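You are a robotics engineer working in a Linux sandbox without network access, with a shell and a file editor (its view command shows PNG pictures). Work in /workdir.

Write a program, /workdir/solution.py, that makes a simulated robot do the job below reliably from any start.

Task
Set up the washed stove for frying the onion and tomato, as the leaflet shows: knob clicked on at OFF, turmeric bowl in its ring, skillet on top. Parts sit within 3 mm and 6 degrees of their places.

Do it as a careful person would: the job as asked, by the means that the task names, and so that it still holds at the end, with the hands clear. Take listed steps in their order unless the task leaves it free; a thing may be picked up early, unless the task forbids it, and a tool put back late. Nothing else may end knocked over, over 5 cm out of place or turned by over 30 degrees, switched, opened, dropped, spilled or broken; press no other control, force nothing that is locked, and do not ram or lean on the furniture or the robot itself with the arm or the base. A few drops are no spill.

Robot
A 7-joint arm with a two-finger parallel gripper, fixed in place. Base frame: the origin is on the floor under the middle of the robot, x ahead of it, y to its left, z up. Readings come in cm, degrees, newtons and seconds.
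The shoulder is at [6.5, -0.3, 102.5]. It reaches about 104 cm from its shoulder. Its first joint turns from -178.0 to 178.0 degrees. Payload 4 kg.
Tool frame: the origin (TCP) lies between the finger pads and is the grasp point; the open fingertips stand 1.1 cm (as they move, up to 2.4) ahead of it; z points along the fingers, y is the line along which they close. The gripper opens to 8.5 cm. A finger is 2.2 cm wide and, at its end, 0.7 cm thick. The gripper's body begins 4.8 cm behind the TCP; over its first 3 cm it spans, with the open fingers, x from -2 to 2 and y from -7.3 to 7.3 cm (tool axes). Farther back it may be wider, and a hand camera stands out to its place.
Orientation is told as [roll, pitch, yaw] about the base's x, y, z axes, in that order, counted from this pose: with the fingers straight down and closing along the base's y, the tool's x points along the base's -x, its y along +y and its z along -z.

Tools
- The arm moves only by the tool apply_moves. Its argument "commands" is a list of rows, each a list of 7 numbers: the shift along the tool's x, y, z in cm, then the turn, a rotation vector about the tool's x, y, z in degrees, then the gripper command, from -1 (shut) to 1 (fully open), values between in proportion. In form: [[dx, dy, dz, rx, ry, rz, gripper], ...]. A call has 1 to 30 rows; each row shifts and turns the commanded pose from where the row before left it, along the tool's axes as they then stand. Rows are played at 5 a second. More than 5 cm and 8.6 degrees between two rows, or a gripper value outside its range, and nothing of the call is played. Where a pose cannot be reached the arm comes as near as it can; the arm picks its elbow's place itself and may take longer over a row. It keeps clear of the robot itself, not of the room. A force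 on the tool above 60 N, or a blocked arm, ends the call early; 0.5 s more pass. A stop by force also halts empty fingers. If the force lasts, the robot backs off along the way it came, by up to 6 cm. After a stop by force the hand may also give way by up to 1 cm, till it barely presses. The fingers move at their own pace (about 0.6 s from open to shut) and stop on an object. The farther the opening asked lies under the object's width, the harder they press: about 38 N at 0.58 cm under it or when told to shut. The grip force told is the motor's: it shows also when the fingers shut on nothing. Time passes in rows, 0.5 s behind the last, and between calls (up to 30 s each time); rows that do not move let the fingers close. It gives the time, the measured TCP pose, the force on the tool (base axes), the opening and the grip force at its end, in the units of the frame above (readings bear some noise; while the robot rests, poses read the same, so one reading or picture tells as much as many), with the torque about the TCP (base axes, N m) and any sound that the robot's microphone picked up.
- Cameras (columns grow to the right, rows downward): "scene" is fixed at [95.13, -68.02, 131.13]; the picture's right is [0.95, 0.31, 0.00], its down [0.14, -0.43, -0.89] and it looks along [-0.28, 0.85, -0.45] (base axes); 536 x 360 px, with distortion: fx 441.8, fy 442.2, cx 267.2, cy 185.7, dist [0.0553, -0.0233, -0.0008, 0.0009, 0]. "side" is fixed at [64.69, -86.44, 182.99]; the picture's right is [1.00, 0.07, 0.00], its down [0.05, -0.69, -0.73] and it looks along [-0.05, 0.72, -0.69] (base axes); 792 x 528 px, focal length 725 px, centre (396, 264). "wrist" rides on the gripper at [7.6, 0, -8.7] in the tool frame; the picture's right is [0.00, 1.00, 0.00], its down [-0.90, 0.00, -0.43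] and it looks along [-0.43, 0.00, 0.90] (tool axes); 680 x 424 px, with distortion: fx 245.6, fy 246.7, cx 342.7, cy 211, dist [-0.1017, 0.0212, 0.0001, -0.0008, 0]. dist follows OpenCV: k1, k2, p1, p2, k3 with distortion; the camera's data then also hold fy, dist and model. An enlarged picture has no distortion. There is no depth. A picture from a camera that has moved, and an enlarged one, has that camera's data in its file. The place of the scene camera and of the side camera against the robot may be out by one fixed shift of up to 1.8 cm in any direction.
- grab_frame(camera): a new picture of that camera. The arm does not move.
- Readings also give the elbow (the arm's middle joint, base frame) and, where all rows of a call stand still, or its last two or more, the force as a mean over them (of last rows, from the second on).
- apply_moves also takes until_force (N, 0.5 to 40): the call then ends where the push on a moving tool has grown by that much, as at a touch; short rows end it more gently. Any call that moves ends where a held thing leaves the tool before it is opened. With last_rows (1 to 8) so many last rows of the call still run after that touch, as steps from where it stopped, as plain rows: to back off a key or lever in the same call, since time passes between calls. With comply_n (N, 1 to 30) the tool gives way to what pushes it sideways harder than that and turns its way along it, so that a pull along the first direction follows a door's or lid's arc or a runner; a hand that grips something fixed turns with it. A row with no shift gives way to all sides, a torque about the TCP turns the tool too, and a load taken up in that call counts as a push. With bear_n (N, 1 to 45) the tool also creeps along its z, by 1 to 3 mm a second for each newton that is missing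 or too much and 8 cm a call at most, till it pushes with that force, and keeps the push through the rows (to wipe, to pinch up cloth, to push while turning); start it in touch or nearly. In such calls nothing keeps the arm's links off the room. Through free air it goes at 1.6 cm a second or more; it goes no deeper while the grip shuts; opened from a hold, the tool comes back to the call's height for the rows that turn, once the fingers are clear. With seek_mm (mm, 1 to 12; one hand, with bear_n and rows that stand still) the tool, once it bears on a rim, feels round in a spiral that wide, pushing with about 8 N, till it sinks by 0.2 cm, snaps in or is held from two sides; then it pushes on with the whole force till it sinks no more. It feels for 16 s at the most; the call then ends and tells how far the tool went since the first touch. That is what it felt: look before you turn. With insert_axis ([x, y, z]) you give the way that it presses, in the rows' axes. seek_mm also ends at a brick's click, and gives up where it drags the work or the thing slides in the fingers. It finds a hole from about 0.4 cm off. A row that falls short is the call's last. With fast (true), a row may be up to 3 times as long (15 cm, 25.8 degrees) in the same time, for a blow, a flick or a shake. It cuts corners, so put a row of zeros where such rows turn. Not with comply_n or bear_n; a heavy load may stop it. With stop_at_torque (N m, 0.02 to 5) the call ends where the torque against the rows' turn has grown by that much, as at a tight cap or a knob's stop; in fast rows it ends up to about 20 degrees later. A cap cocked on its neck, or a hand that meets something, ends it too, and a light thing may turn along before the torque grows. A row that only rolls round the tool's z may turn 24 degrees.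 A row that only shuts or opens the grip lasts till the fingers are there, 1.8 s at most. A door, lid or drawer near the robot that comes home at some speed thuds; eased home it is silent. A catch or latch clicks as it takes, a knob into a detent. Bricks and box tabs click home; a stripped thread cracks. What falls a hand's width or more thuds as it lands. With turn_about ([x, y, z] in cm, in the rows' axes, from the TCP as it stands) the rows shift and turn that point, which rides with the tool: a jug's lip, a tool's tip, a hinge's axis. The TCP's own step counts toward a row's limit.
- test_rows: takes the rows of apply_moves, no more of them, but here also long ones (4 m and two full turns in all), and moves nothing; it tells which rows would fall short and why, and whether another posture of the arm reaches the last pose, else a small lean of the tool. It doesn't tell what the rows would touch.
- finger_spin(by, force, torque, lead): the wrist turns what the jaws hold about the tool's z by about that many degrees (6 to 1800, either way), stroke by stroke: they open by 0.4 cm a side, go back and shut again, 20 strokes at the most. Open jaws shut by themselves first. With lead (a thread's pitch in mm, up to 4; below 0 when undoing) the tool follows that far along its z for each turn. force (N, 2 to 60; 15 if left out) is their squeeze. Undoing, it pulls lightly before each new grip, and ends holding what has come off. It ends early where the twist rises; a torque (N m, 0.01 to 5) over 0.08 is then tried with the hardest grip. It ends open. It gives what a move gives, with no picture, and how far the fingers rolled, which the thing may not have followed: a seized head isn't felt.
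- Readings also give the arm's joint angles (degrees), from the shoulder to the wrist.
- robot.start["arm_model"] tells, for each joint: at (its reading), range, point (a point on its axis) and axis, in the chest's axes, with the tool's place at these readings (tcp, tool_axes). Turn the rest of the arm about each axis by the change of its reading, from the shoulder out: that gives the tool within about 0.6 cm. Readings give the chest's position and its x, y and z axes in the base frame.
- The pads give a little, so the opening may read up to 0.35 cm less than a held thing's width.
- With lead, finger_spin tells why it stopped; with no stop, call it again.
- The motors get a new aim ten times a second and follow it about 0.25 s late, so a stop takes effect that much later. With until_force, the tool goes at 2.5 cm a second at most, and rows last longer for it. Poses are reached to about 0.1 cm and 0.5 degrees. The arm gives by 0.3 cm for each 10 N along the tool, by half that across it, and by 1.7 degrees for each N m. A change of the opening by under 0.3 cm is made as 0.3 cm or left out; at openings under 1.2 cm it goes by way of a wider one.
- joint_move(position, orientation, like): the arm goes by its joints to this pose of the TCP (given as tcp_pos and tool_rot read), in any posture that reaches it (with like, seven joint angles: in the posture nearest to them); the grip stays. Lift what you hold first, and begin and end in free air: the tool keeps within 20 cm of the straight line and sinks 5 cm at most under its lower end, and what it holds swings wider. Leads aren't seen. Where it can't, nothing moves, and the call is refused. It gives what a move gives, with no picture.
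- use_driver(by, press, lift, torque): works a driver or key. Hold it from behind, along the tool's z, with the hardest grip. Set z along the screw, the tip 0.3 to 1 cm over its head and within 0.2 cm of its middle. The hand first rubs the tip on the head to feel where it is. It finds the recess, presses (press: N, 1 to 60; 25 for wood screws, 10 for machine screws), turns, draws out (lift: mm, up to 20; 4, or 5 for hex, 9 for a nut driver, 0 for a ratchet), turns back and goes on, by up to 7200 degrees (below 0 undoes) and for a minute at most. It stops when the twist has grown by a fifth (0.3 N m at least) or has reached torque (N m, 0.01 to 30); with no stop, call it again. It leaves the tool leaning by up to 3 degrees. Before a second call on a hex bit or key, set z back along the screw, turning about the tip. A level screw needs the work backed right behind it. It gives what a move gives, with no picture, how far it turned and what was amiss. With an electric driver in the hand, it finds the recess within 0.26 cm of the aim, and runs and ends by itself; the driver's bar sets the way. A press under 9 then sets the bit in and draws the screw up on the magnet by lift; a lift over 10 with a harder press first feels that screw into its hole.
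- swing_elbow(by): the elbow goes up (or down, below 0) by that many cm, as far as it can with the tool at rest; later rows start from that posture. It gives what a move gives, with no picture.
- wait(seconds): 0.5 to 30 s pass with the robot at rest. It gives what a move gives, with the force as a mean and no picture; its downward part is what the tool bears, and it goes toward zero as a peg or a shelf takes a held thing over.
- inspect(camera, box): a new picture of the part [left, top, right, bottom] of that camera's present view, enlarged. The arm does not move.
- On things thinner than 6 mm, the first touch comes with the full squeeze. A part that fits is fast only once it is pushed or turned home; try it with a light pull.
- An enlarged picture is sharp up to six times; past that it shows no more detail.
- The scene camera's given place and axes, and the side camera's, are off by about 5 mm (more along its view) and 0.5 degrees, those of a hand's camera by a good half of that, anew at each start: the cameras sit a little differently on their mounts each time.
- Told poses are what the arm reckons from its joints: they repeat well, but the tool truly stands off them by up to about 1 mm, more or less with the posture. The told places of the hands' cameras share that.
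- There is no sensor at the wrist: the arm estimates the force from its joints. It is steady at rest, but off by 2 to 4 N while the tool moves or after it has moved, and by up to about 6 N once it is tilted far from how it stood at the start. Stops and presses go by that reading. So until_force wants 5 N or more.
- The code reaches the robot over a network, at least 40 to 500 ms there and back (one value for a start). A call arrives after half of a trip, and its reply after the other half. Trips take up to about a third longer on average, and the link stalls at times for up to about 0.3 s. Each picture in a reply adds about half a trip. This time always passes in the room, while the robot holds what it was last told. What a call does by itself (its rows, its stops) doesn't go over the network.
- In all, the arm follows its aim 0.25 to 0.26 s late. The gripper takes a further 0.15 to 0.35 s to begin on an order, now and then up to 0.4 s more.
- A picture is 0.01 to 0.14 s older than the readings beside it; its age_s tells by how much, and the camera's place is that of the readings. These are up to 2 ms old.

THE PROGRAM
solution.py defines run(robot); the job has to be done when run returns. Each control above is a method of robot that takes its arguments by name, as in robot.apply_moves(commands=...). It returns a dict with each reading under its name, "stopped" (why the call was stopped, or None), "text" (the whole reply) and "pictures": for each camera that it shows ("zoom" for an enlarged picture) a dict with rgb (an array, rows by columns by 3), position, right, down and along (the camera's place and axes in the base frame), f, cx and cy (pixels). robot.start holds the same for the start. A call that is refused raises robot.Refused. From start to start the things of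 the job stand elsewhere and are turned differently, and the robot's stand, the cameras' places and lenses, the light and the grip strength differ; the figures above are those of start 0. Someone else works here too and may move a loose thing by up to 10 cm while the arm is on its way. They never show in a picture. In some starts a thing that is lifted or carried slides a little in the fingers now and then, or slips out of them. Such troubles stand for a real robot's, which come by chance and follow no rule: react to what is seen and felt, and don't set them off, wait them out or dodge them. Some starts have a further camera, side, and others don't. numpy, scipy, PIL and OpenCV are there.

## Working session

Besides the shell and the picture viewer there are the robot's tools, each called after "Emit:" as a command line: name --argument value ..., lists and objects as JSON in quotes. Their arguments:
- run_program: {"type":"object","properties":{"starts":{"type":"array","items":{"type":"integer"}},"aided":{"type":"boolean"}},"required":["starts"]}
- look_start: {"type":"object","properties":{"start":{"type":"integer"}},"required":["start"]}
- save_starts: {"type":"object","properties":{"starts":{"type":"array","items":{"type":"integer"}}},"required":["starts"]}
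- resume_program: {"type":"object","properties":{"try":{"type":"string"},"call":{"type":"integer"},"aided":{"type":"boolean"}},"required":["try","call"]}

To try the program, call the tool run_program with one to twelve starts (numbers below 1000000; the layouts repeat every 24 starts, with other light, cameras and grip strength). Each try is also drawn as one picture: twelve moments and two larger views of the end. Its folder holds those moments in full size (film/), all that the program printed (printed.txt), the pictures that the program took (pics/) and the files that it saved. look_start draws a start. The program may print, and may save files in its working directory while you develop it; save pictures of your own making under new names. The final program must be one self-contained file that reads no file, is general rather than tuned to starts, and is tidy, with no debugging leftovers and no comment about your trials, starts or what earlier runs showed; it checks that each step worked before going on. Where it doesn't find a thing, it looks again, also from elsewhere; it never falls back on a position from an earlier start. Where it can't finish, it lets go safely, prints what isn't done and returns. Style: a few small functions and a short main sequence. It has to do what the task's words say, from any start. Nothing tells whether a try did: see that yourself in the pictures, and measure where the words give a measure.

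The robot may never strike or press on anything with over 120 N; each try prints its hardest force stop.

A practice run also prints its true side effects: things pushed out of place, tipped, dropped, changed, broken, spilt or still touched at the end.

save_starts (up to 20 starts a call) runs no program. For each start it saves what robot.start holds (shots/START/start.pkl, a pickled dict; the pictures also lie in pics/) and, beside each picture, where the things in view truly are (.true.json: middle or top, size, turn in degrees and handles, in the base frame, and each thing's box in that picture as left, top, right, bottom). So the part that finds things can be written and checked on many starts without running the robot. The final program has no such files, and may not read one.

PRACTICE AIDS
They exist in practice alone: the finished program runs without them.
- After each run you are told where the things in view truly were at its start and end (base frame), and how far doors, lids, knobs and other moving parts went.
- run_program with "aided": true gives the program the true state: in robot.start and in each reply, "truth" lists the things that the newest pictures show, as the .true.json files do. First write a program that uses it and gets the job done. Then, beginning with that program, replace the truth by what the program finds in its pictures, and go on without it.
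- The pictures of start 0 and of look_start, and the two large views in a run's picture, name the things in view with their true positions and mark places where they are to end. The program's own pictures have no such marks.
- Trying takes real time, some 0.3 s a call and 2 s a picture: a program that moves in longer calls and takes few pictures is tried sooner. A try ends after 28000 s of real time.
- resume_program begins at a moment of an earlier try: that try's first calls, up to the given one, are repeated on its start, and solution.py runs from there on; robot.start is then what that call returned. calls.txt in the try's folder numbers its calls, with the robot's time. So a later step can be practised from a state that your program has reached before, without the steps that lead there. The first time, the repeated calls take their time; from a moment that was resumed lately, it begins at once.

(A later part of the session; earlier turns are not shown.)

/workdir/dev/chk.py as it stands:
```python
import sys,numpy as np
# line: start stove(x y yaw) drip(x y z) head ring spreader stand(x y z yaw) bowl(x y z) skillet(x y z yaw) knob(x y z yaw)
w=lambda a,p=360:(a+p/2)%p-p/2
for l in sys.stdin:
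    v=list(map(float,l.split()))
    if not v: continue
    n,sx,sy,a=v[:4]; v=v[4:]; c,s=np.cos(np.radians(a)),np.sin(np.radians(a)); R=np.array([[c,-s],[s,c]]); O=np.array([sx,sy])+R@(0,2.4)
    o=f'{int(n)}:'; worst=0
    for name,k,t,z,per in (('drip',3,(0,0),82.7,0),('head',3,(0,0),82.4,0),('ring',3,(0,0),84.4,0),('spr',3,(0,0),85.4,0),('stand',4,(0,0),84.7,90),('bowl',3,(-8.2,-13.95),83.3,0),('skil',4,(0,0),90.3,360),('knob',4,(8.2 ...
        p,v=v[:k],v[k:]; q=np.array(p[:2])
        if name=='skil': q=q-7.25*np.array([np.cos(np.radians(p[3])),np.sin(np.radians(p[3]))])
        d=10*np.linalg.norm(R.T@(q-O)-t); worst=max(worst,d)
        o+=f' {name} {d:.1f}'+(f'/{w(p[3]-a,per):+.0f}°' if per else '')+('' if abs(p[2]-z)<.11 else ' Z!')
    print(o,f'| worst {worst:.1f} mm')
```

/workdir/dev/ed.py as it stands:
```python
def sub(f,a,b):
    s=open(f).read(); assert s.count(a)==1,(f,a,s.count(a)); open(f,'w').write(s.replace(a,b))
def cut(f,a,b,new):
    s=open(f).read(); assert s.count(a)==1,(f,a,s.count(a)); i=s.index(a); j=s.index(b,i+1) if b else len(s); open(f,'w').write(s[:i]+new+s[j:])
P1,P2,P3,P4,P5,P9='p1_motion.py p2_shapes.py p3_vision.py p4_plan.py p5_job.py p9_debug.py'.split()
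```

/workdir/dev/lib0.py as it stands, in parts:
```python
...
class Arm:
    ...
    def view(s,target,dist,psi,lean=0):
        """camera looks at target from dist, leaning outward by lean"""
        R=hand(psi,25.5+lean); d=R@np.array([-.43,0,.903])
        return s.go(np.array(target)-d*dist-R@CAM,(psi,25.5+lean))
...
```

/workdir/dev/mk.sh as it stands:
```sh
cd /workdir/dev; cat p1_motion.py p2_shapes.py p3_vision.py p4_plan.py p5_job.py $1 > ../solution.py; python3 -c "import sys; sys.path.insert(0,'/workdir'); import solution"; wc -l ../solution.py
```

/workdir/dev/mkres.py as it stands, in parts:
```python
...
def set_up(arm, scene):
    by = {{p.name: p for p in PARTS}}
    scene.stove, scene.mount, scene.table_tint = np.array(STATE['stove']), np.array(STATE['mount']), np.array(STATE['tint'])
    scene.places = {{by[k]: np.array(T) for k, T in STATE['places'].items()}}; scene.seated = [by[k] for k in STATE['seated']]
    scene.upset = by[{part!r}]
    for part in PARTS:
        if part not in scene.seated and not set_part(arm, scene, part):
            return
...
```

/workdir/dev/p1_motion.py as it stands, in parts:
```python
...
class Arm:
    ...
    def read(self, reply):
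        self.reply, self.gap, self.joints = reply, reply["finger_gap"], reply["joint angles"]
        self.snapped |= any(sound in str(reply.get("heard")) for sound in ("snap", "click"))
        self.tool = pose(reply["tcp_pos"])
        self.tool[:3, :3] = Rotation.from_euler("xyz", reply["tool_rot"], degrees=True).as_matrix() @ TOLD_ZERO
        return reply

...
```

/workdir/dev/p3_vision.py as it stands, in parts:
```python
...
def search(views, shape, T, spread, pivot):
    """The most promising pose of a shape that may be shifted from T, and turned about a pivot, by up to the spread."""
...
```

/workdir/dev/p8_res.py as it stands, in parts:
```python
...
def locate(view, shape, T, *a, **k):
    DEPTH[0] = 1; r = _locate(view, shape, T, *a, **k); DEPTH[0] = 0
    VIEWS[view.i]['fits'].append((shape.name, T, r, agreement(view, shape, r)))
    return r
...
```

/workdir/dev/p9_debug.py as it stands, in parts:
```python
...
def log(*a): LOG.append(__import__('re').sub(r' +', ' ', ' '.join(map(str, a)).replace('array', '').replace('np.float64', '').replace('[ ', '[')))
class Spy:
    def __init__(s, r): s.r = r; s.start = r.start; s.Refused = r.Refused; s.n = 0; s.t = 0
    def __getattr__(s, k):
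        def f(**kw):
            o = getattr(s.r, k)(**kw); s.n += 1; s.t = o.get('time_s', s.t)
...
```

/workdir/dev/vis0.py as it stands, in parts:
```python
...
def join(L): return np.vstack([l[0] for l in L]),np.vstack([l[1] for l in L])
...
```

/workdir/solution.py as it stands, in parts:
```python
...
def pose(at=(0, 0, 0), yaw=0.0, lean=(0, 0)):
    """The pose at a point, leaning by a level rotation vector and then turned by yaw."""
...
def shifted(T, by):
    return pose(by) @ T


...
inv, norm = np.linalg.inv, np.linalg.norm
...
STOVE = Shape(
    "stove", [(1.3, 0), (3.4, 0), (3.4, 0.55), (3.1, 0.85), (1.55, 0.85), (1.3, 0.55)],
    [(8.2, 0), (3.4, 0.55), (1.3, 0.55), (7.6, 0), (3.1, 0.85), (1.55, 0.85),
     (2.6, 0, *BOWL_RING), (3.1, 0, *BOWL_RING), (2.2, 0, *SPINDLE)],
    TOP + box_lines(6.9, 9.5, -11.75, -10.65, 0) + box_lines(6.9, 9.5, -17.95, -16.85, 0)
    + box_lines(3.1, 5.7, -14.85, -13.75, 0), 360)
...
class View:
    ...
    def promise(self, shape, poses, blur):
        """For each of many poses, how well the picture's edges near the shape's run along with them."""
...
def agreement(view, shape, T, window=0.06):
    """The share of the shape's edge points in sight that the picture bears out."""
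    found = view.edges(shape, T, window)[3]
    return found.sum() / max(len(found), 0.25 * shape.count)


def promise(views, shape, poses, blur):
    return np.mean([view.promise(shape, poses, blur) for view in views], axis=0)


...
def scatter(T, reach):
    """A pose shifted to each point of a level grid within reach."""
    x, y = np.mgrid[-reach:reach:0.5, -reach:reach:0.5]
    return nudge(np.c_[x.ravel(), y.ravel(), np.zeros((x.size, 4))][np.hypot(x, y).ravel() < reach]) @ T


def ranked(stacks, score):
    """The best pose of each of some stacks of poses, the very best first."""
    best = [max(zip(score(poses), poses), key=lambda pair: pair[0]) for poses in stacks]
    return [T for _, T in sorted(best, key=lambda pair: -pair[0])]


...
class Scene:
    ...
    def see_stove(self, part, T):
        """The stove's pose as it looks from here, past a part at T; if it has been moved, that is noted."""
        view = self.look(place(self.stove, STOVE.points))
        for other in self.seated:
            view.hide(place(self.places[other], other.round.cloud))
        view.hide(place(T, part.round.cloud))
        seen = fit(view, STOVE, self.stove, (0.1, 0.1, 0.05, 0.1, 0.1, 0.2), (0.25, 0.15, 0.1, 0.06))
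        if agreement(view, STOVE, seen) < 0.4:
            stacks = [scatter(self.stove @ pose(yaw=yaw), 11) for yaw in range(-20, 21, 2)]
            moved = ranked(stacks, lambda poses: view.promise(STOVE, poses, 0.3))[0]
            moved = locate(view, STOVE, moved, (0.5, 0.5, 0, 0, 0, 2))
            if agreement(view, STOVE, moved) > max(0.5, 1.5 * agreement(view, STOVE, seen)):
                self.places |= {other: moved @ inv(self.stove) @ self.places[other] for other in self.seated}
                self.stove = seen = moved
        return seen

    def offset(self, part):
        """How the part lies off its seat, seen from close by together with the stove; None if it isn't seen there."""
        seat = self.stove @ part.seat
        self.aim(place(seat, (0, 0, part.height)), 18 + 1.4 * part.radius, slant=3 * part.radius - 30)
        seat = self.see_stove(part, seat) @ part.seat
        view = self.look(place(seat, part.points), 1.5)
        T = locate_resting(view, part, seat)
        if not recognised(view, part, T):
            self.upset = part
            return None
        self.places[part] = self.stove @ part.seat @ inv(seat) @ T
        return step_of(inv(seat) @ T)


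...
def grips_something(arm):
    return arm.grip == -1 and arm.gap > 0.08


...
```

```bash
cd /workdir/dev && python3 sm.py 039 | cut -d'|' -f2- ; python3 chk.py <<'EOF'
156 58.8 31.4 -44 60.4 33.1 82.7 60.5 33.1 82.4 60.6 33.2 84.4 60.6 33.3 85.4 60.4 33.2 84.7 -135 44.9 29.0 83.3 65.6 28.2 90.3 -44 56.4 17.1 83.5 -44
157 67.3 31.7 -45 69.1 33.4 82.7 69.0 33.3 82.4 69.0 33.3 84.4 69.0 33.3 85.4 68.9 33.4 84.7 45 53.3 29.3 83.3 74.1 28.1 90.3 -45 64.6 17.5 83.5 -46
158 52.2 25.8 -36 53.7 27.8 82.7 53.7 27.7 82.4 53.7 27.8 84.4 53.7 27.8 85.4 53.6 27.8 84.7 144 38.8 21.3 83.3 59.3 23.4 90.3 -37 51.8 11.3 83.5 -36
159 59.3 23.2 -45 61.1 25.0 82.7 60.9 24.9 82.4 61.0 24.9 84.4 60.9 25.0 85.4 60.9 24.9 84.7 -135 45.2 20.9 83.3 66.1 20.0 90.3 -45 56.7 9.0 83.5 -46
160 61.6 31.6 -45 63.3 33.4 82.7 63.3 33.4 82.4 63.3 33.5 84.4 63.3 33.5 85.4 63.3 33.4 84.7 -135 47.7 29.3 83.3 68.3 28.2 90.3 -45 59.0 17.4 83.5 -46
161 59.5 24.1 -44 61.1 25.9 82.7 61.1 25.9 82.4 61.1 25.9 84.4 61.1 25.9 85.4 61.0 25.9 84.7 136 45.6 21.4 83.3 66.2 20.8 90.3 -44 57.2 9.9 83.5 -45
162 55.1 37.3 -39 56.5 39.2 82.7 56.6 39.2 82.4 56.5 39.3 84.4 56.5 39.3 85.4 56.5 39.2 84.7 -129 41.4 33.5 83.3 62.1 34.7 90.3 -39 53.9 22.9 83.5 -39
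163 62.7 22.5 -42 64.4 24.3 82.7 64.4 24.3 82.4 64.4 24.3 84.4 64.4 24.3 85.4 64.3 24.4 84.7 -133 48.8 19.6 83.3 69.6 19.4 90.3 -42 60.8 8.2 83.5 -42
164 57.9 36.2 -46 59.5 37.9 82.7 59.6 37.9 82.4 59.5 37.9 84.4 59.5 38.0 85.4 59.5 38.0 84.7 -46 43.8 33.9 83.3 64.5 32.6 90.3 -46 55.1 22.0 83.5 -46
165 58.3 31.6 -45 60.0 33.4 82.7 60.0 33.4 82.4 60.0 33.4 84.4 60.1 33.4 85.4 60.1 33.3 84.7 44 44.3 29.4 83.3 65.0 28.2 90.3 -45 55.7 17.4 83.5 -45
166 57.1 44.8 -43 58.7 46.6 82.7 58.7 46.6 82.4 58.7 46.5 84.4 58.7 46.6 85.4 58.7 46.4 84.7 -133 43.2 41.9 83.3 63.9 41.5 90.3 -43 55.1 30.5 83.5 -43
167 65.5 23.1 -45 67.2 24.7 82.7 67.2 24.7 82.4 67.1 24.7 84.4 67.2 24.7 85.4 67.1 24.8 84.7 135 51.4 20.7 83.3 72.2 19.7 90.3 -45 62.9 8.9 83.5 -46
EOF
cut -c1-150 /workdir/runs/039_start156/log.txt | grep -v survey | grep -vE "^ #[0-9]+ (shut|hand)" | head -75
```

```text
dring 13 |head PICKFAIL |head bear feel 8 |fring bear 4 |spre bear 14 |stan NOT 32 |stan NOT 26 |stan NOT 22 |stan NOT 22 |knob bear feel 9 |bowl 18 |skil 18 || calls 370 time 661.4
dring 7 |head 8 |fring 6 |spre 11 |stan 13 |knob 4 |bowl 11 |skil 7 || calls 264 time 449.1
dring J 6 |head bear 2 |fring 11 |spre 7 |stan 4 |knob 6 |bowl 4 |skil 15 || calls 274 time 541.1
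dring 10 |head 5 |fring 4 |spre 9 |stan 9 |knob~ |knob 4 |bowl 11 |skil 19 || calls 284 time 492.0
dring 9 |head 3 |fring 9 |spre 9 |stan 9 |knob 7 |bowl 4 |skil 7 || calls 258 time 429.5
dring 6 |head 4 |fring 10 |spre 4 |stan 18 |knob 7 |bowl 8 |skil CARRYFAIL#249 |skil NOT 27 |skil 12 || calls 313 time 532.6
dring 10 |head bear 5 |fring 8 |spre~ |spre CARRYFAIL#147 |spre 14 |stan 15 |knob 8 |bowl 7 |skil 13 || calls 305 time 596.6
dring 3 |head 3 |fring 10 |spre 6 |stan 10 |knob 8 |bowl 11 |skil PICKFAIL |skil 19 || calls 271 time 461.4
dring NOT 14 |dring 11 |head 4 |fring 15 |spre 16 |stan 18 |knob 6 |bowl CARRYFAIL#240 |bowl 12 |skil 14 || calls 298 time 541.1
dring 8 |head CARRYFAIL#68 |head~ |head 3 |fring 5 |spre 1 |stan 7 |knob 9 |bowl 11 |skil 10 || calls 322 time 567.1
dring 8 |head 5 |fring 12 |spre 6 |stan 16 |knob~ |knob 6 |bowl 7 |skil 16 || calls 298 time 500.0
dring 6 |head 4 |fring 6 |spre 9 |stan 8 |knob 5 |bowl 12 |skil 7 || calls 268 time 449.9
156: drip 0.7 head 0.4 ring 1.5 spr 2.2 stand 1.0/-1° bowl 2.1 skil 1.4/+0° knob 0.5/+0° | worst 2.2 mm
157: drip 1.0 head 1.0 ring 1.0 spr 1.0 stand 1.0/+0° bowl 0.5 skil 1.7/+0° knob 0.8/-1° | worst 1.7 mm
158: drip 1.1 head 1.0 ring 1.1 spr 1.1 stand 0.6/+0° bowl 0.3 skil 1.0/-1° knob 0.7/+0° | worst 1.1 mm
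159: drip 1.5 head 1.0 ring 0.0 spr 1.4 stand 1.0/+0° bowl 1.5 skil 2.3/+0° knob 0.2/-1° | worst 2.3 mm
160: drip 1.0 head 1.0 ring 2.0 spr 2.0 stand 1.0/+0° bowl 0.9 skil 1.3/+0° knob 0.2/-1° | worst 2.0 mm
161: drip 1.0 head 1.0 ring 1.0 spr 1.0 stand 1.8/+0° bowl 0.9 skil 1.8/+0° knob 0.9/-1° | worst 1.8 mm
162: drip 1.2 head 0.4 ring 1.7 spr 1.7 stand 1.2/+0° bowl 0.6 skil 1.7/+0° knob 0.8/+0° | worst 1.7 mm
163: drip 1.0 head 1.0 ring 1.0 spr 1.0 stand 1.2/-1° bowl 2.1 skil 1.0/+0° knob 0.4/+0° | worst 2.1 mm
164: drip 1.3 head 0.4 ring 1.3 spr 1.8 stand 1.8/+0° bowl 2.0 skil 1.7/+0° knob 0.7/+0° | worst 2.0 mm
165: drip 1.0 head 1.0 ring 1.0 spr 1.5 stand 1.0/-1° bowl 1.7 skil 1.3/+0° knob 0.2/+0° | worst 1.7 mm
166: drip 0.6 head 0.6 ring 0.7 spr 0.6 stand 1.6/+0° bowl 0.5 skil 1.8/+0° knob 1.2/+0° | worst 1.8 mm
167: drip 1.0 head 1.0 ring 1.4 spr 1.0 stand 1.0/+0° bowl 1.4 skil 1.3/+0° knob 0.2/-1° | worst 1.4 mm
stove True mount [-0.02 -0.34 0.87 -0.47 -0.13 -0.54]
DRIP RING t=72 final=True twist -1>-21 tilt 32
 #43 pick True v23 q=0.85/1 gap 0.27 vs plan [-0.02 -0.03 -0. -0.25 -0.14 0.15]
 #45 carry True gap 0.27 
 #46 see_stove v24 ['0.62'] [0.15 0.06 0.05 0.04 0.04 -0.21] 
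 #53 put True [0.04 -0.06 0.26 0.45 -0.02 -0.09] F [-0.4, -1.8, -0.5]
 #58 see_stove v27 ['0.80'] [0.12 -0.01 0.03 -0.11 -0.14 0.04] 
 #59 seated True v28 q=0.92/1 [-0.1 -0.08 0.04 -0.21 0.16 0. ] stove [0.12 -0.01 0.03] | true False
BURNER HEAD t=120 final=True twist 55>-1 tilt 0
 #64 pick False v31 q=0.11/2 gap 7.59 vs plan False
BURNER HEAD t=135 final=True twist 2>-1 tilt 0
 #75 pick True v34 q=0.94/1 gap 5.61 vs plan [-0.02 -0.01 0.04 -0.3 0.05 -0.2 ]
 #77 carry True gap 5.61 
 #78 see_stove v35 ['0.84'] [0.1 0.03 0.03 -0.06 0.15 0.02] 
 #87 row 10: touch F=[1.6, -1.3, 2.4] 
 #89 bear_down [4.6, -0.1, 3.6] [60.72 33.34 86.2 ] None
 #90 feel_in [-1.7, -1.8, 8.8] [60.58 33.05 85.15] [-0.11, -0.27, -0.02]
 #90 put True [0.1 -0.27 0.02 0.1 0.64 3.1 ] F [-1.7, -1.8, 8.8]
 #96 see_stove v38 ['0.86'] [0.13 -0.23 0.01 -0.21 0.05 0.04] 
 #97 seated True v39 q=0.92/1 [0.01 -0.08 0.02 0.1 0.03 -0. ] stove [0.13 -0.23 0.01] | true False
FLAME RING t=206 final=True twist 7>-1 tilt 0
 #108 pick True v42 q=0.94/1 gap 5.76 vs plan [0.05 -0.02 -0.05 -0.07 -0.01 0.2 ]
 #110 carry True gap 5.76 
 #111 see_stove v43 ['0.58'] [0.05 0.09 0.02 0.03 -0.08 -0.18] 
 #118 row 10: touch F=[0.7, -2.6, 1.5] 
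 #120 bear_down [-2.5, -5.2, 8.6] [60.61 33.31 86.51] None
 #120 put True [0.07 -0.03 0.33 0.25 -0.29 -0.01] F [-2.5, -5.2, 8.6]
 #126 see_stove v46 ['0.82'] [0.12 -0.22 0.02 -0.21 0.02 0.09] 
 #127 seated True v47 q=0.91/1 [-0.04 0.01 0.02 0.14 0.01 0. ] stove [0.12 -0.22 0.02] | true False
FLAME SPREADER t=257 final=True twist 0>-1 tilt 0
 #136 pick True v50 q=1.00/1 gap 2.97 vs plan [-0.07 -0.02 -0. -0.11 0.01 0.2 ]
 #138 carry True gap 2.97 
 #139 see_stove v51 ['0.66'] [0.05 0.05 -0.02 0.02 -0. -0.03] 
 #146 row 8: touch F=[0.2, -1.6, 0.1] 
 #148 bear_down [-1.1, -4.5, 6.2] [60.74 33.35 87.66] None
 #148 put True [0.12 -0.01 0. 0.04 -0.26 -0.17] F [-1.1, -4.5, 6.2]
 #154 see_stove v54 ['0.78'] [0.07 -0.16 0.05 -0.18 -0.02 0.19] 
 #155 seated True v55 q=0.95/1 [-0. 0.14 -0.01 -0.11 0.04 -0. ] stove [0.07 -0.16 0.05] | true False
PRONGED STAND t=308 final=True twist 48>-34 tilt 0
 #166 pick True v58 q=0.91/1 gap 0.39 vs plan [-0.01 -0.02 -0.09 0.03 0.06 -0.12]
 #168 carry True gap 0.39 
 #169 see_stove v59 ['0.58'] [0.06 -0.22 0.02 -0.02 0. 0.13] 
 #182 row 14: touch F=[0.2, -1.8, -1.7] 
 #183 put True [-0.03 -0.03 0.12 0.17 0.06 0.27] F [0.4, -1.7, -1.8]
 #188 see_stove v63 ['0.88'] [0.17 -0.27 0.02 -0.18 -0.08 0.06] 
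 #189 seated False v64 q=0.85/1 [0.01 0.32 0.16 -0.3 0.26 0.1 ] stove [0.17 -0.27 0.02] | true False
PRONGED STAND t=366 final=True twist -34>-34 tilt 0
 #199 pick True v67 q=0.87/1 gap 0.39 vs plan [0.03 -0.05 -0.08 0.12 -0.2 -0.05]
 #200 carry True gap 0.39 
 #201 see_stove v68 ['0.83'] [0.06 -0.22 0.02 -0.03 0.08 0.05] 
 #206 row 14: touch F=[0.2, -1.3, -1.6] 
 #207 put True [-0. -0.01 0.16 -0.14 -0.07 -0.09] F [0.3, -1.2, -1.7]
 #212 see_stove v71 ['0.87'] [0.12 -0.28 0.01 -0.16 -0.07 0. ] 
 #213 seated False v72 q=0.85/1 [0.08 0.25 0.11 -0.02 0.17 -0.09] stove [0.12 -0.28 0.01] | true False
PRONGED STAND t=405 final=True twist -34>-34 tilt 0
 #221 pick True v75 q=0.86/1 gap 0.39 vs plan [0. -0.01 -0. 0.05 -0.05 -0.34]
 #222 carry True gap 0.39 
 #223 see_stove v76 ['0.78'] [0.09 -0.21 0.03 -0. 0.08 0.03] 
 #233 put True [-0.03 -0.02 0.04 0.12 0.02 -0.22] F [-2.0, -1.2, 4.0]
 #239 see_stove v79 ['0.87'] [0.13 -0.28 0.01 -0.18 -0.11 0.03] 
 #240 seated False v80 q=0.83/1 [-0.09 0.2 0.08 0.06 0.08 -0.29] stove [0.13 -0.28 0.01] | true False
PRONGED STAND t=445 final=True twist -34>-34 tilt 0
 #250 pick True v83 q=0.83/1 gap 0.39 vs plan [-0.09 0.04 -0.06 0.21 0. -0.36]
 #251 carry True gap 0.39 
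 #252 see_stove v84 ['0.79'] [0.09 -0.21 0.01 -0. 0.06 0.07] 
 #261 row 14: touch F=[1.1, -0.6, 0.0] 
 #262 put True [-0.02 -0.06 0.08 0.27 -0.06 -0.28] F [0.8, -0.7, -0.8]
 #267 see_stove v87 ['0.86'] [0.15 -0.27 0.03 -0.19 -0.08 0. ] 
 #268 seated False v88 q=0.82/1 [-0.1 0.2 0.09 0.04 0.03 -0.32] stove [0.15 -0.27 0.03] | true False
GAS KNOB t=489 final=True twist 47>27 tilt 0
 #278 pick True v91 q=0.94/1 gap 1.08 vs plan [0. 0.01 -0.02 -0.44 -0.06 0.29]
 #280 carry True gap 1.08 
 #281 see_stove v92 ['0.83'] [0.02 -0.26 0.05 -0.02 0.09 0.07] 
 #288 row 9: touch F=[-1.3, -1.8, 2.1] 
 #290 bear_down [-3.6, -3.2, 9.4] [56.76 17.39 87.24] None
```

```bash
cd /workdir/runs; python3 - <<'EOF'
import glob,re,numpy as np
R=[]
for f in sorted(glob.glob('0[23][0-9]_start*/log.txt')):
    if int(f[:3])<27 or int(f[:3]) in (30,31,32,35,36,38): continue
    L=open(f).read().split('\n'); row=[]
    for i,l in enumerate(L):
        if ' seated ' in l:
            m=re.search(r"\['([\d.]+)'.*?\] \[(.*?)\]",L[i-1]); v=[float(x) for x in m.group(2).split()]
            row.append((np.hypot(*v[:2]),float(m.group(1)),v[5])); R.append(row[-1])
    if row and max(r[0] for r in row)>.17: print(f[:12],' '.join(f'{r[0]*100:.0f}({r[1]:.1f})' for r in row))
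R=np.array(R); print(len(R),np.percentile(R[:,0],[50,90,95,99]),np.percentile(R[:,1],[1,5,50]),np.percentile(abs(R[:,2]),[50,95,99]))
EOF
grep -A14 "CARRYFAIL\|carry False" 039_start161/log.txt | cut -c1-140 | tail -16; grep -B8 "seated False" 039_start164/log.txt | cut -c1-140
```

```text
027_start102 8(0.7) 89(0.3) 2(0.8) 6(0.8) 2(0.9) 18(0.8) 17(0.7) 5(0.7) 6(0.7)
027_start111 20(0.8) 7(0.8) 5(0.8) 5(0.8) 9(0.9) 11(0.8) 9(0.7) 5(0.7) 6(0.7) 1(0.7)
029_start125 10(0.8) 18(0.8) 15(0.8) 16(0.8) 17(0.9) 16(0.9) 16(0.9) 15(0.8) 4(0.7) 18(0.7)
029_start129 9(0.8) 8(0.9) 9(0.9) 9(0.9) 13(0.9) 5(0.8) 11(0.7) 17(0.8) 17(0.7)
039_start156 12(0.8) 26(0.9) 25(0.8) 17(0.8) 32(0.9) 30(0.9) 31(0.9) 31(0.9) 29(0.8) 10(0.7) 31(0.7)
039_start164 13(0.8) 15(0.8) 14(0.9) 14(0.9) 15(0.8) 13(0.9) 8(0.8) 13(0.8) 19(0.7)
594 [0.06082763 0.12165525 0.14667267 0.29357759] [0.62 0.67 0.81] [0.03 0.1  0.14]
 #249 carry False gap 0.00 [26.9 1.42 -3.95]
 #255 survey v80 ['skil']
SKILLET t=438 final=True twist 83>47 tilt 22
 #262 shut 0.40
 #262 pick True v81 q=0.85/1 gap 0.40 vs plan [-0.07 -0.09 0.01 -0.48 -0.32 0.23]
 #265 carry True gap 0.40 
 #266 see_stove v82 ['0.40', '0.31'] [0.12 -0.02 -0.05 0.02 -0.04 -0.16] 
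 #267 hand ('v83 q=0.72/1', ([0.13, -0.1 , -0.17, 0.11, 0.37, -1.32]), '')
 #271 hand ('v84 q=0.71/1', ([0.22, 0.07, -0.09, 0.88, 0.27, -0.12]), '')
 #275 hand ('v85 q=0.71/1', ([-0.18, 0.04, -0.04, -0.13, -0.16, 0.12]), '')
 #279 put True [0.06 0. -0.2 0.39 -0.19 -0.3 ] F [0.3, -1.7, -3.2]
 #284 see_stove v86 ['0.76'] [0.08 -0.04 -0.12 0.08 -0.03 -0.05] 
 #285 seated False v87 q=0.98/1 [-0.15 -0.23 0.25 -0.14 0.06 -0.27] stove [0.08 -0.04 -0.12] | true False
 #288 survey v89 ['skil']
SKILLET t=495 final=True twist -0>0 tilt 22
 #38 shut 0.39
 #38 pick True v21 q=0.87/1 gap 0.39 vs plan [0.06 -0.07 -0.05 0.02 0.12 -0.16]
 #40 carry True gap 0.39 
 #41 see_stove v22 ['0.52'] [-0.06 -0.04 0.06 0.01 -0.01 -0.27] 
 #42 hand ('v23 q=0.80/1', ([-0.07, -0.12, 0.21, -0.4 , -1.07, -0.64]), '')
 #46 hand ('v24 q=0.83/1', ([0.03, -0.02, -0.03, -0.02, 0.09, -0. ]), '')
 #50 put True [-0. 0.02 0.33 -0.35 0.03 -0.22] F [1.9, -1.3, 2.5]
 #55 see_stove v25 ['0.83'] [0.13 -0.01 -0.03 -0.12 -0.09 0.06] 
 #56 seated False v26 q=0.95/1 [-0.13 -0.04 0.32 0.41 -1.67 0. ] stove [0.13 -0.01 -0.03] | true False
```

```bash
cd /workdir/runs; python3 - <<'EOF'
import glob,re,numpy as np
R=[]
for f in sorted(glob.glob('0[23][0-9]_start*/log.txt')):
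    if int(f[:3])<27 or int(f[:3]) in (30,31,32,35,36,38) or '156' in f: continue
    L=open(f).read().split('\n')
    for i,l in enumerate(L):
        if ' see_stove ' in l:
            m=re.search(r"\['([\d.]+)'.*?\] \[(.*?)\]",l); v=[float(x) for x in m.group(2).split()]
            R.append((np.hypot(*v[:2]),float(m.group(1)),' seated ' in L[i+1]))
            if R[-1][0]>.19 and R[-1][1]>.6: print(f[:12],l,R[-1][2])
R=np.array(R); print(len(R),(R[:,1]>.75).sum())
EOF
```

```text
027_start110  #203 see_stove v70 ['0.80'] [0.23 0.14 0.07 0.08 0.13 -0.08]  False
027_start110  #212 see_stove v73 ['0.80'] [0.21 0.11 0.09 0.1 0.14 -0.07]  False
027_start111  #53 see_stove v24 ['0.80'] [0.2 -0. -0.01 -0.04 -0.01 0.04]  True
029_start125  #207 see_stove v69 ['0.85'] [0.08 -0.21 -0.02 -0.02 0.08 0.36]  False
029_start125  #236 see_stove v78 ['0.90'] [0.09 -0.21 -0.02 -0.08 0.1 0.35]  False
033_start110  #181 see_stove v62 ['0.77'] [0.22 0.08 0.13 0.02 0.27 -0.03]  False
1169 696
```

```bash
cd /workdir/dev && python3 - <<'EOF'
from ed import *
cut(P5,'''        if agreement(view, STOVE, seen) < 0.4:
''','    def offset(','''        share, shift = agreement(view, STOVE, seen), (seen - self.stove)[:3, 3] * (1, 1, 0)
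        if share < 0.4:
            stacks = [scatter(self.stove @ pose(yaw=yaw), 11) for yaw in range(-20, 21, 2)]
            moved = ranked(stacks, lambda poses: view.promise(STOVE, poses, 0.3))[0]
            moved = locate(view, STOVE, moved, (0.5, 0.5, 0, 0, 0, 2))
            if agreement(view, STOVE, moved) > max(0.5, 1.5 * share):
                seen = self.note_stove(moved)
        elif share > 0.75 and norm(shift) > 0.22 and not grips_something(self.arm):
            self.note_stove(shifted(self.stove, shift))
        return seen

    def note_stove(self, T):
        """Note that the stove has moved to T, with what is seated on it."""
        self.places |= {part: T @ inv(self.stove) @ self.places[part] for part in self.seated}
        self.stove = T
        return T

''')
EOF
sh mk.sh; awk 'length>120' ../solution.py; python3 -m pyflakes ../solution.py 2>&1 | head; cp ../solution.py sol_040.py
python3 - <<'EOF'
s=open('/workdir/dev/mkres.py').read()
s=s.replace("scene.upset = by[{part!r}]","scene.upset = by.get({part!r})")
open('/workdir/dev/mkres.py','w').write(s)
EOF
python3 mkres.py 039_start156 40 none && sh mk.sh p8_res.py; grep -n "^ #9[0-9] \|^ #10[0-3] " /workdir/runs/039_start156/log.txt | cut -c1-100
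```

```text
1323 ../solution.py
python3.13: No module named pyflakes
1439 ../solution.py
30: #90 feel_in [-1.7, -1.8, 8.8] [60.58 33.05 85.15] [-0.11, -0.27, -0.02]
31: #90 put True [0.1 -0.27 0.02 0.1 0.64 3.1 ] F [-1.7, -1.8, 8.8]
32: #96 see_stove v38 ['0.86'] [0.13 -0.23 0.01 -0.21 0.05 0.04] 
33: #97 seated True v39 q=0.92/1 [0.01 -0.08 0.02 0.1 0.03 -0. ] stove [0.13 -0.23 0.01] | true Fals
34: #101 survey v41 ['stan', 'ring', 'knob', 'spre']
```

Emit:
resume_program --try "039_start156" --call 97

```text
start 156: the program ran to its end; ended at 582 s after 218 calls; force stops 0; side effects: none; picture: runs/040_start156/film.png
truly, at the start (base frame, cm): single-burner stove middle [59.0, 31.6, 78.6], turned -44.0 degrees; drip ring middle [80.0, -5.0, 74.7], turned -135.0 degrees; burner head middle [38.1, 37.3, 75.8], turned -146.0 degrees; flame ring middle [23.3, 42.3, 74.7], turned -159.0 degrees; flame spreader middle [23.0, 61.3, 74.8], turned -27.0 degrees; pronged stand middle [42.8, 54.3, 76.7], turned -35.0 degrees; turmeric bowl middle [71.2, 6.9, 75.3], turned -171.0 degrees; onion skillet middle [95.8, 17.3, 76.8], turned 38.0 degrees; gas knob middle [14.2, 53.6, 75.3], turned 38.0 degrees; leaflet middle [75.9, 54.7, 87.3], turned -43.0 degrees
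truly, at the end (base frame, cm): single-burner stove middle [58.8, 31.4, 78.6], turned -44.0 degrees; drip ring middle [60.4, 33.1, 82.7], turned -116.0 degrees; burner head middle [60.5, 33.0, 82.4], turned -166.0 degrees; flame ring middle [60.5, 33.1, 84.4], turned 162.0 degrees; flame spreader middle [60.6, 33.2, 85.4], turned -73.0 degrees; pronged stand middle [60.5, 33.2, 84.7], turned -134.0 degrees; turmeric bowl middle [44.9, 28.7, 83.3], turned -140.0 degrees; onion skillet middle [65.5, 28.0, 90.3], turned -45.0 degrees; gas knob middle [56.4, 17.1, 83.5], turned -45.0 degrees
The stove is set up.
```

```bash
cd /workdir/dev && python3 sm.py 040; grep seated /workdir/runs/040_start156/log.txt | cut -c1-120; sh mk.sh; cmp ../solution.py sol_040.py; grep -n -i -E "start [0-9]|trial|debug|truth|open\(|pickle|earlier run" ../solution.py
```

```text
040_start156:  |fring bear feel MOVED 21 |spre 6 |stan NOT 20 |stan 13 |knob bear 7 |bowl 10 |skil 15 || calls 218 time 582.2
 #34 seated True v7 q=0.93/1 [0.08 -0.19 -0.02 0.13 0.02 -0. ] stove [0. -0. 0.06] | true False
 #60 seated True v15 q=0.91/1 [-0.02 0.06 0.01 -0.1 0.04 -0. ] stove [0. -0.04 0.01] | true False
 #88 seated False v23 q=0.81/1 [0. 0.2 0.06 0.14 0.05 0.44] stove [0.05 -0.07 0.02] | true False
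 #117 seated True v31 q=0.84/1 [0.01 0.13 0.07 0.13 0.08 0.13] stove [0.03 -0.08 0. ] | true False
 #158 seated True v39 q=0.93/1 [0.05 -0.05 0.01 -0.08 0.12 -0.5 ] stove [-0.14 -0.1 0.02] | true False
 #188 seated True v47 q=0.96/1 [0.06 -0.08 0.1 -0.14 0.08 0. ] stove [-0.08 0.06 -0.02] | true False
 #217 seated True v55 q=0.99/1 [-0.11 -0.1 0.2 0.04 -0.07 -0.38] stove [0.02 -0.09 -0.07] | true False
1323 ../solution.py
```

Emit:
run_program --starts '[168,169,170,171,172,173,174,175,176,177,178,179]'

```text
start 168: the program ran to its end; ended at 636 s after 307 calls; force stops 0; side effects: none; picture: runs/041_start168/film.png
truly, at the start (base frame, cm): single-burner stove middle [58.4, 30.1, 78.6], turned -45.0 degrees; drip ring middle [78.0, -7.7, 74.7], turned 110.0 degrees; burner head middle [34.3, 33.0, 75.8], turned 22.0 degrees; flame ring middle [27.6, 41.9, 74.7], turned -4.0 degrees; flame spreader middle [16.0, 48.5, 74.8], turned 78.0 degrees; pronged stand middle [41.4, 53.6, 76.7], turned -40.0 degrees; turmeric bowl middle [65.7, 7.2, 75.3], turned 99.0 degrees; onion skillet middle [91.4, 12.4, 76.8], turned -38.0 degrees; gas knob middle [33.1, 68.0, 75.3], turned 82.0 degrees
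truly, at the end (base frame, cm): single-burner stove middle [58.4, 30.1, 78.6], turned -45.0 degrees; drip ring middle [60.0, 31.8, 82.7], turned 126.0 degrees; burner head middle [60.1, 31.8, 82.4], turned 55.0 degrees; flame ring middle [60.1, 31.8, 84.4], turned -34.0 degrees; flame spreader middle [60.1, 31.8, 85.4], turned 34.0 degrees; pronged stand middle [60.0, 31.9, 84.7], turned -135.0 degrees; turmeric bowl middle [44.4, 27.7, 83.3], turned 130.0 degrees; onion skillet middle [65.1, 26.7, 90.3], turned -45.0 degrees; gas knob middle [55.8, 15.9, 83.5], turned -46.0 degrees
The stove is set up.

start 169: the program ran to its end; ended at 572 s after 337 calls; force stops 0; side effects: none; picture: runs/041_start169/film.png
truly, at the start (base frame, cm): single-burner stove middle [68.1, 33.2, 78.6], turned -45.0 degrees; drip ring middle [88.2, -6.1, 74.7], turned 42.0 degrees; burner head middle [44.1, 39.0, 75.8], turned 75.0 degrees; flame ring middle [36.2, 52.6, 74.7], turned 38.0 degrees; flame spreader middle [34.7, 42.6, 74.8], turned -127.0 degrees; pronged stand middle [52.4, 58.0, 76.7], turned -54.0 degrees; turmeric bowl middle [77.3, 10.3, 75.3], turned -61.0 degrees; onion skillet middle [101.7, 13.4, 76.8], turned -30.0 degrees; gas knob middle [24.8, 63.4, 75.3], turned 132.0 degrees; tamarind drum middle [-25.0, 40.6, 127.0], turned 55.0 degrees
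truly, at the end (base frame, cm): single-burner stove middle [68.1, 33.2, 78.6], turned -45.0 degrees; drip ring middle [69.7, 34.9, 82.7], turned 87.0 degrees; burner head middle [69.7, 34.9, 82.4], turned 60.0 degrees; flame ring middle [69.7, 34.9, 84.4], turned 9.0 degrees; flame spreader middle [69.6, 35.0, 85.4], turned -158.0 degrees; pronged stand middle [69.7, 35.0, 84.7], turned -134.0 degrees; turmeric bowl middle [54.0, 30.7, 83.3], turned -52.0 degrees; onion skillet middle [74.9, 29.7, 90.3], turned -45.0 degrees; gas knob middle [65.5, 19.0, 83.5], turned -45.0 degrees
The stove is set up.

start 170: the program ran to its end; ended at 521 s after 282 calls; force stops 0; side effects: none; picture: runs/041_start170/film.png
truly, at the start (base frame, cm): single-burner stove middle [54.7, 45.4, 78.6], turned -44.0 degrees; drip ring middle [72.3, 8.6, 74.7], turned -43.0 degrees; burner head middle [27.7, 39.9, 75.8], turned -179.0 degrees; flame ring middle [21.6, 53.9, 74.7], turned 132.0 degrees; flame spreader middle [13.9, 60.8, 74.8], turned 25.0 degrees; pronged stand middle [37.2, 66.8, 76.7], turned -147.0 degrees; turmeric bowl middle [63.3, 19.3, 75.3], turned 16.0 degrees; onion skillet middle [86.0, 22.9, 76.8], turned -47.0 degrees; gas knob middle [16.9, 70.8, 75.3], turned 0.0 degrees
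truly, at the end (base frame, cm): single-burner stove middle [54.7, 45.4, 78.6], turned -44.0 degrees; drip ring middle [56.4, 47.2, 82.7], turned -11.0 degrees; burner head middle [56.4, 47.1, 82.4], turned 167.0 degrees; flame ring middle [56.4, 47.2, 84.4], turned 103.0 degrees; flame spreader middle [56.4, 47.2, 85.4], turned -16.0 degrees; pronged stand middle [56.4, 47.1, 84.7], turned 136.0 degrees; turmeric bowl middle [40.8, 42.8, 83.3], turned 48.0 degrees; onion skillet middle [61.4, 42.0, 90.3], turned -45.0 degrees; gas knob middle [52.3, 31.1, 83.5], turned -45.0 degrees
The stove is set up.

start 171: the program ran to its end; ended at 505 s after 318 calls; force stops 0; side effects: none; picture: runs/041_start171/film.png
truly, at the start (base frame, cm): single-burner stove middle [62.6, 41.7, 78.6], turned -44.0 degrees; drip ring middle [78.5, 3.4, 74.7], turned 137.0 degrees; burner head middle [40.6, 51.9, 75.8], turned -108.0 degrees; flame ring middle [30.2, 47.7, 74.7], turned 14.0 degrees; flame spreader middle [36.5, 38.9, 74.8], turned 111.0 degrees; pronged stand middle [46.2, 74.3, 76.7], turned 93.0 degrees; turmeric bowl middle [68.5, 13.4, 75.3], turned 62.0 degrees; onion skillet middle [90.2, 20.3, 76.8], turned -49.0 degrees; gas knob middle [28.5, 67.6, 75.3], turned -28.0 degrees
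truly, at the end (base frame, cm): single-burner stove middle [62.6, 41.7, 78.6], turned -44.0 degrees; drip ring middle [64.2, 43.3, 82.7], turned 163.0 degrees; burner head middle [64.3, 43.4, 82.4], turned -137.0 degrees; flame ring middle [64.3, 43.3, 84.4], turned -15.0 degrees; flame spreader middle [64.4, 43.3, 85.4], turned 96.0 degrees; pronged stand middle [64.2, 43.4, 84.7], turned 46.0 degrees; turmeric bowl middle [48.7, 39.1, 83.3], turned 92.0 degrees; onion skillet middle [69.6, 38.4, 90.3], turned -44.0 degrees; gas knob middle [60.2, 27.4, 83.5], turned -45.0 degrees
The stove is set up.

start 172: the program ran to its end; ended at 560 s after 309 calls; force stops 0; side effects: none; picture: runs/041_start172/film.png
truly, at the start (base frame, cm): single-burner stove middle [64.8, 28.7, 78.6], turned -46.0 degrees; drip ring middle [79.6, -11.3, 74.7], turned 98.0 degrees; burner head middle [39.1, 30.7, 75.8], turned -93.0 degrees; flame ring middle [28.2, 37.6, 74.7], turned 3.0 degrees; flame spreader middle [38.1, 41.4, 74.8], turned 105.0 degrees; pronged stand middle [47.0, 51.1, 76.7], turned -40.0 degrees; turmeric bowl middle [64.5, 1.4, 75.3], turned 111.0 degrees; onion skillet middle [95.0, 9.6, 76.8], turned -43.0 degrees; gas knob middle [32.9, 64.1, 75.3], turned -117.0 degrees
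truly, at the end (base frame, cm): single-burner stove middle [64.8, 28.7, 78.6], turned -46.0 degrees; drip ring middle [66.5, 30.3, 82.7], turned 139.0 degrees; burner head middle [66.5, 30.4, 82.4], turned -75.0 degrees; flame ring middle [66.5, 30.4, 84.4], turned -38.0 degrees; flame spreader middle [66.5, 30.4, 85.4], turned 77.0 degrees; pronged stand middle [66.5, 30.4, 84.7], turned -136.0 degrees; turmeric bowl middle [50.8, 26.6, 83.3], turned 175.0 degrees; onion skillet middle [71.4, 25.0, 90.3], turned -47.0 degrees; gas knob middle [61.9, 14.5, 83.5], turned -47.0 degrees
The flame ring slipped out of the fingers.
The flame spreader slipped out of the fingers.
The stove is set up.

start 173: the program ran to its end; ended at 774 s after 392 calls; force stops 0; side effects: none; picture: runs/041_start173/film.png
truly, at the start (base frame, cm): single-burner stove middle [54.9, 33.7, 78.6], turned -45.0 degrees; drip ring middle [72.0, -0.3, 74.7], turned -39.0 degrees; burner head middle [31.5, 36.9, 75.8], turned -177.0 degrees; flame ring middle [24.3, 46.0, 74.7], turned -28.0 degrees; flame spreader middle [16.8, 50.6, 74.8], turned 14.0 degrees; pronged stand middle [43.6, 59.9, 76.7], turned -104.0 degrees; turmeric bowl middle [59.9, 10.6, 75.3], turned 83.0 degrees; onion skillet middle [89.2, 13.5, 76.8], turned -52.0 degrees; gas knob middle [21.7, 57.4, 75.3], turned 158.0 degrees
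truly, at the end (base frame, cm): single-burner stove middle [54.9, 33.7, 78.6], turned -45.0 degrees; drip ring middle [56.6, 35.4, 82.7], turned 1.0 degrees; burner head middle [56.6, 35.3, 82.4], turned 108.0 degrees; flame ring middle [56.7, 35.3, 84.4], turned -73.0 degrees; flame spreader middle [56.6, 35.3, 85.4], turned -126.0 degrees; pronged stand middle [56.5, 35.5, 84.7], turned -135.0 degrees; turmeric bowl middle [40.9, 31.4, 83.3], turned 143.0 degrees; onion skillet middle [61.6, 30.3, 90.3], turned -45.0 degrees; gas knob middle [52.3, 19.5, 83.5], turned -46.0 degrees
The flame spreader slipped out of the fingers.
The pronged stand slipped out of the fingers.
The stove is set up.

start 174: the program ran to its end; ended at 484 s after 281 calls; force stops 0; side effects: none; picture: runs/041_start174/film.png
truly, at the start (base frame, cm): single-burner stove middle [58.4, 37.2, 78.6], turned -45.0 degrees; drip ring middle [78.0, 0.4, 74.7], turned 110.0 degrees; burner head middle [11.6, 54.3, 75.8], turned 7.0 degrees; flame ring middle [25.8, 49.9, 74.7], turned 169.0 degrees; flame spreader middle [24.0, 64.4, 74.8], turned -134.0 degrees; pronged stand middle [45.2, 60.3, 76.7], turned 122.0 degrees; turmeric bowl middle [70.4, 16.0, 75.3], turned -163.0 degrees; onion skillet middle [90.1, 21.2, 76.8], turned -40.0 degrees; gas knob middle [37.2, 79.7, 75.3], turned -4.0 degrees
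truly, at the end (base frame, cm): single-burner stove middle [58.4, 37.2, 78.6], turned -45.0 degrees; drip ring middle [60.0, 39.0, 82.7], turned 155.0 degrees; burner head middle [60.1, 38.9, 82.4], turned -53.0 degrees; flame ring middle [60.1, 39.0, 84.4], turned 124.0 degrees; flame spreader middle [60.1, 39.1, 85.4], turned -179.0 degrees; pronged stand middle [60.1, 38.8, 84.7], turned 45.0 degrees; turmeric bowl middle [44.4, 34.9, 83.3], turned -133.0 degrees; onion skillet middle [65.1, 33.8, 90.3], turned -45.0 degrees; gas knob middle [55.8, 23.0, 83.5], turned -45.0 degrees
The stove is set up.

start 175: the program ran to its end; ended at 501 s after 268 calls; force stops 0; side effects: none; picture: runs/041_start175/film.png
truly, at the start (base frame, cm): single-burner stove middle [63.5, 27.5, 78.6], turned -43.0 degrees; drip ring middle [77.6, -7.7, 74.7], turned -41.0 degrees; burner head middle [37.0, 28.7, 75.8], turned -156.0 degrees; flame ring middle [34.8, 40.5, 74.7], turned 42.0 degrees; flame spreader middle [19.4, 51.5, 74.8], turned -177.0 degrees; pronged stand middle [49.5, 51.1, 76.7], turned 128.0 degrees; turmeric bowl middle [63.6, 1.1, 75.3], turned -57.0 degrees; onion skillet middle [95.7, 7.0, 76.8], turned -40.0 degrees; gas knob middle [34.6, 64.6, 75.3], turned -97.0 degrees
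truly, at the end (base frame, cm): single-burner stove middle [63.5, 27.5, 78.6], turned -43.0 degrees; drip ring middle [65.1, 29.2, 82.7], turned -31.0 degrees; burner head middle [65.1, 29.2, 82.4], turned -172.0 degrees; flame ring middle [65.1, 29.3, 84.4], turned 15.0 degrees; flame spreader middle [65.1, 29.3, 85.4], turned 140.0 degrees; pronged stand middle [65.0, 29.3, 84.7], turned 47.0 degrees; turmeric bowl middle [49.5, 24.6, 83.3], turned 7.0 degrees; onion skillet middle [70.3, 24.1, 90.3], turned -43.0 degrees; gas knob middle [61.3, 13.2, 83.5], turned -43.0 degrees
The stove is set up.

start 176: the program ran to its end; ended at 786 s after 365 calls; force stops 0; side effects: none; picture: runs/041_start176/film.png
truly, at the start (base frame, cm): single-burner stove middle [66.1, 24.2, 78.6], turned -44.0 degrees; drip ring middle [83.7, -14.6, 74.7], turned -180.0 degrees; burner head middle [43.1, 28.6, 75.8], turned -68.0 degrees; flame ring middle [39.0, 37.3, 74.7], turned -46.0 degrees; flame spreader middle [32.2, 35.1, 74.8], turned -140.0 degrees; pronged stand middle [54.2, 50.7, 76.7], turned -54.0 degrees; turmeric bowl middle [75.8, 1.6, 75.3], turned -108.0 degrees; onion skillet middle [98.4, 2.4, 76.8], turned -45.0 degrees; gas knob middle [37.3, 61.3, 75.3], turned -115.0 degrees
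truly, at the end (base frame, cm): single-burner stove middle [66.1, 24.2, 78.6], turned -44.0 degrees; drip ring middle [67.8, 26.1, 82.7], turned -117.0 degrees; burner head middle [67.8, 26.0, 82.4], turned -53.0 degrees; flame ring middle [67.8, 26.1, 84.4], turned -153.0 degrees; flame spreader middle [67.9, 26.1, 85.4], turned 170.0 degrees; pronged stand middle [67.8, 26.1, 84.7], turned -134.0 degrees; turmeric bowl middle [52.3, 21.8, 83.3], turned -77.0 degrees; onion skillet middle [73.0, 21.1, 90.3], turned -44.0 degrees; gas knob middle [63.8, 10.0, 83.5], turned -45.0 degrees
The flame ring slipped out of the fingers.
The gas knob slipped out of the fingers.
The gas knob slipped out of the fingers.
The stove is set up.

start 177: the program ran to its end; ended at 434 s after 266 calls; force stops 0; side effects: none; picture: runs/041_start177/film.png
truly, at the start (base frame, cm): single-burner stove middle [55.7, 27.6, 78.6], turned -44.0 degrees; drip ring middle [68.0, -4.8, 74.7], turned -46.0 degrees; burner head middle [31.7, 37.0, 75.8], turned -174.0 degrees; flame ring middle [23.3, 49.0, 74.7], turned 16.0 degrees; flame spreader middle [18.5, 36.3, 74.8], turned -137.0 degrees; pronged stand middle [40.6, 52.8, 76.7], turned -137.0 degrees; turmeric bowl middle [62.8, 7.7, 75.3], turned 37.0 degrees; onion skillet middle [86.3, 9.6, 76.8], turned -45.0 degrees; gas knob middle [20.1, 57.8, 75.3], turned -40.0 degrees
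truly, at the end (base frame, cm): single-burner stove middle [55.7, 27.6, 78.6], turned -44.0 degrees; drip ring middle [57.4, 29.3, 82.7], turned -1.0 degrees; burner head middle [57.4, 29.3, 82.4], turned 153.0 degrees; flame ring middle [57.5, 29.3, 84.4], turned -26.0 degrees; flame spreader middle [57.5, 29.3, 85.4], turned 179.0 degrees; pronged stand middle [57.4, 29.2, 84.7], turned 136.0 degrees; turmeric bowl middle [41.8, 25.1, 83.3], turned 105.0 degrees; onion skillet middle [62.4, 24.2, 90.3], turned -45.0 degrees; gas knob middle [53.3, 13.4, 83.5], turned -43.0 degrees
The stove is set up.

start 178: the program ran to its end; ended at 491 s after 288 calls; force stops 0; side effects: none; picture: runs/041_start178/film.png
truly, at the start (base frame, cm): single-burner stove middle [65.5, 30.1, 78.6], turned -45.0 degrees; drip ring middle [86.2, -7.3, 74.7], turned -152.0 degrees; burner head middle [39.2, 34.3, 75.8], turned 158.0 degrees; flame ring middle [26.1, 43.4, 74.7], turned 38.0 degrees; flame spreader middle [34.4, 65.2, 74.8], turned 131.0 degrees; pronged stand middle [48.0, 46.6, 76.7], turned 132.0 degrees; turmeric bowl middle [77.3, 11.1, 75.3], turned -28.0 degrees; onion skillet middle [97.4, 12.9, 76.8], turned -44.0 degrees; gas knob middle [43.4, 62.0, 75.3], turned 56.0 degrees
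truly, at the end (base frame, cm): single-burner stove middle [65.5, 30.1, 78.6], turned -45.0 degrees; drip ring middle [67.2, 31.8, 82.7], turned -137.0 degrees; burner head middle [67.2, 31.8, 82.4], turned 143.0 degrees; flame ring middle [67.2, 31.8, 84.4], turned 8.0 degrees; flame spreader middle [67.2, 31.8, 85.4], turned 100.0 degrees; pronged stand middle [67.2, 31.8, 84.7], turned 45.0 degrees; turmeric bowl middle [51.5, 27.8, 83.3], turned -2.0 degrees; onion skillet middle [72.3, 26.7, 90.3], turned -46.0 degrees; gas knob middle [62.9, 15.9, 83.5], turned -44.0 degrees
The stove is set up.

start 179: the program ran to its end; ended at 479 s after 265 calls; force stops 0; side effects: none; picture: runs/041_start179/film.png
truly, at the start (base frame, cm): single-burner stove middle [56.9, 27.6, 78.6], turned -45.0 degrees; drip ring middle [77.5, -3.6, 74.7], turned 41.0 degrees; burner head middle [23.2, 54.7, 75.8], turned 41.0 degrees; flame ring middle [38.1, 36.9, 74.7], turned -24.0 degrees; flame spreader middle [15.3, 57.2, 74.8], turned -21.0 degrees; pronged stand middle [44.7, 58.3, 76.7], turned 152.0 degrees; turmeric bowl middle [67.6, 10.6, 75.3], turned -162.0 degrees; onion skillet middle [90.7, 13.0, 76.8], turned -41.0 degrees; gas knob middle [26.7, 64.7, 75.3], turned 77.0 degrees; tamarind drum middle [-35.7, 37.0, 127.0], turned 55.0 degrees
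truly, at the end (base frame, cm): single-burner stove middle [56.9, 27.6, 78.6], turned -45.0 degrees; drip ring middle [58.5, 29.3, 82.7], turned 40.0 degrees; burner head middle [58.5, 29.3, 82.4], turned -4.0 degrees; flame ring middle [58.5, 29.3, 84.4], turned -109.0 degrees; flame spreader middle [58.6, 29.3, 85.4], turned -66.0 degrees; pronged stand middle [58.5, 29.4, 84.7], turned 135.0 degrees; turmeric bowl middle [42.8, 25.2, 83.3], turned -99.0 degrees; onion skillet middle [63.7, 24.0, 90.3], turned -45.0 degrees; gas knob middle [54.2, 13.4, 83.5], turned -47.0 degrees
The stove is set up.
```

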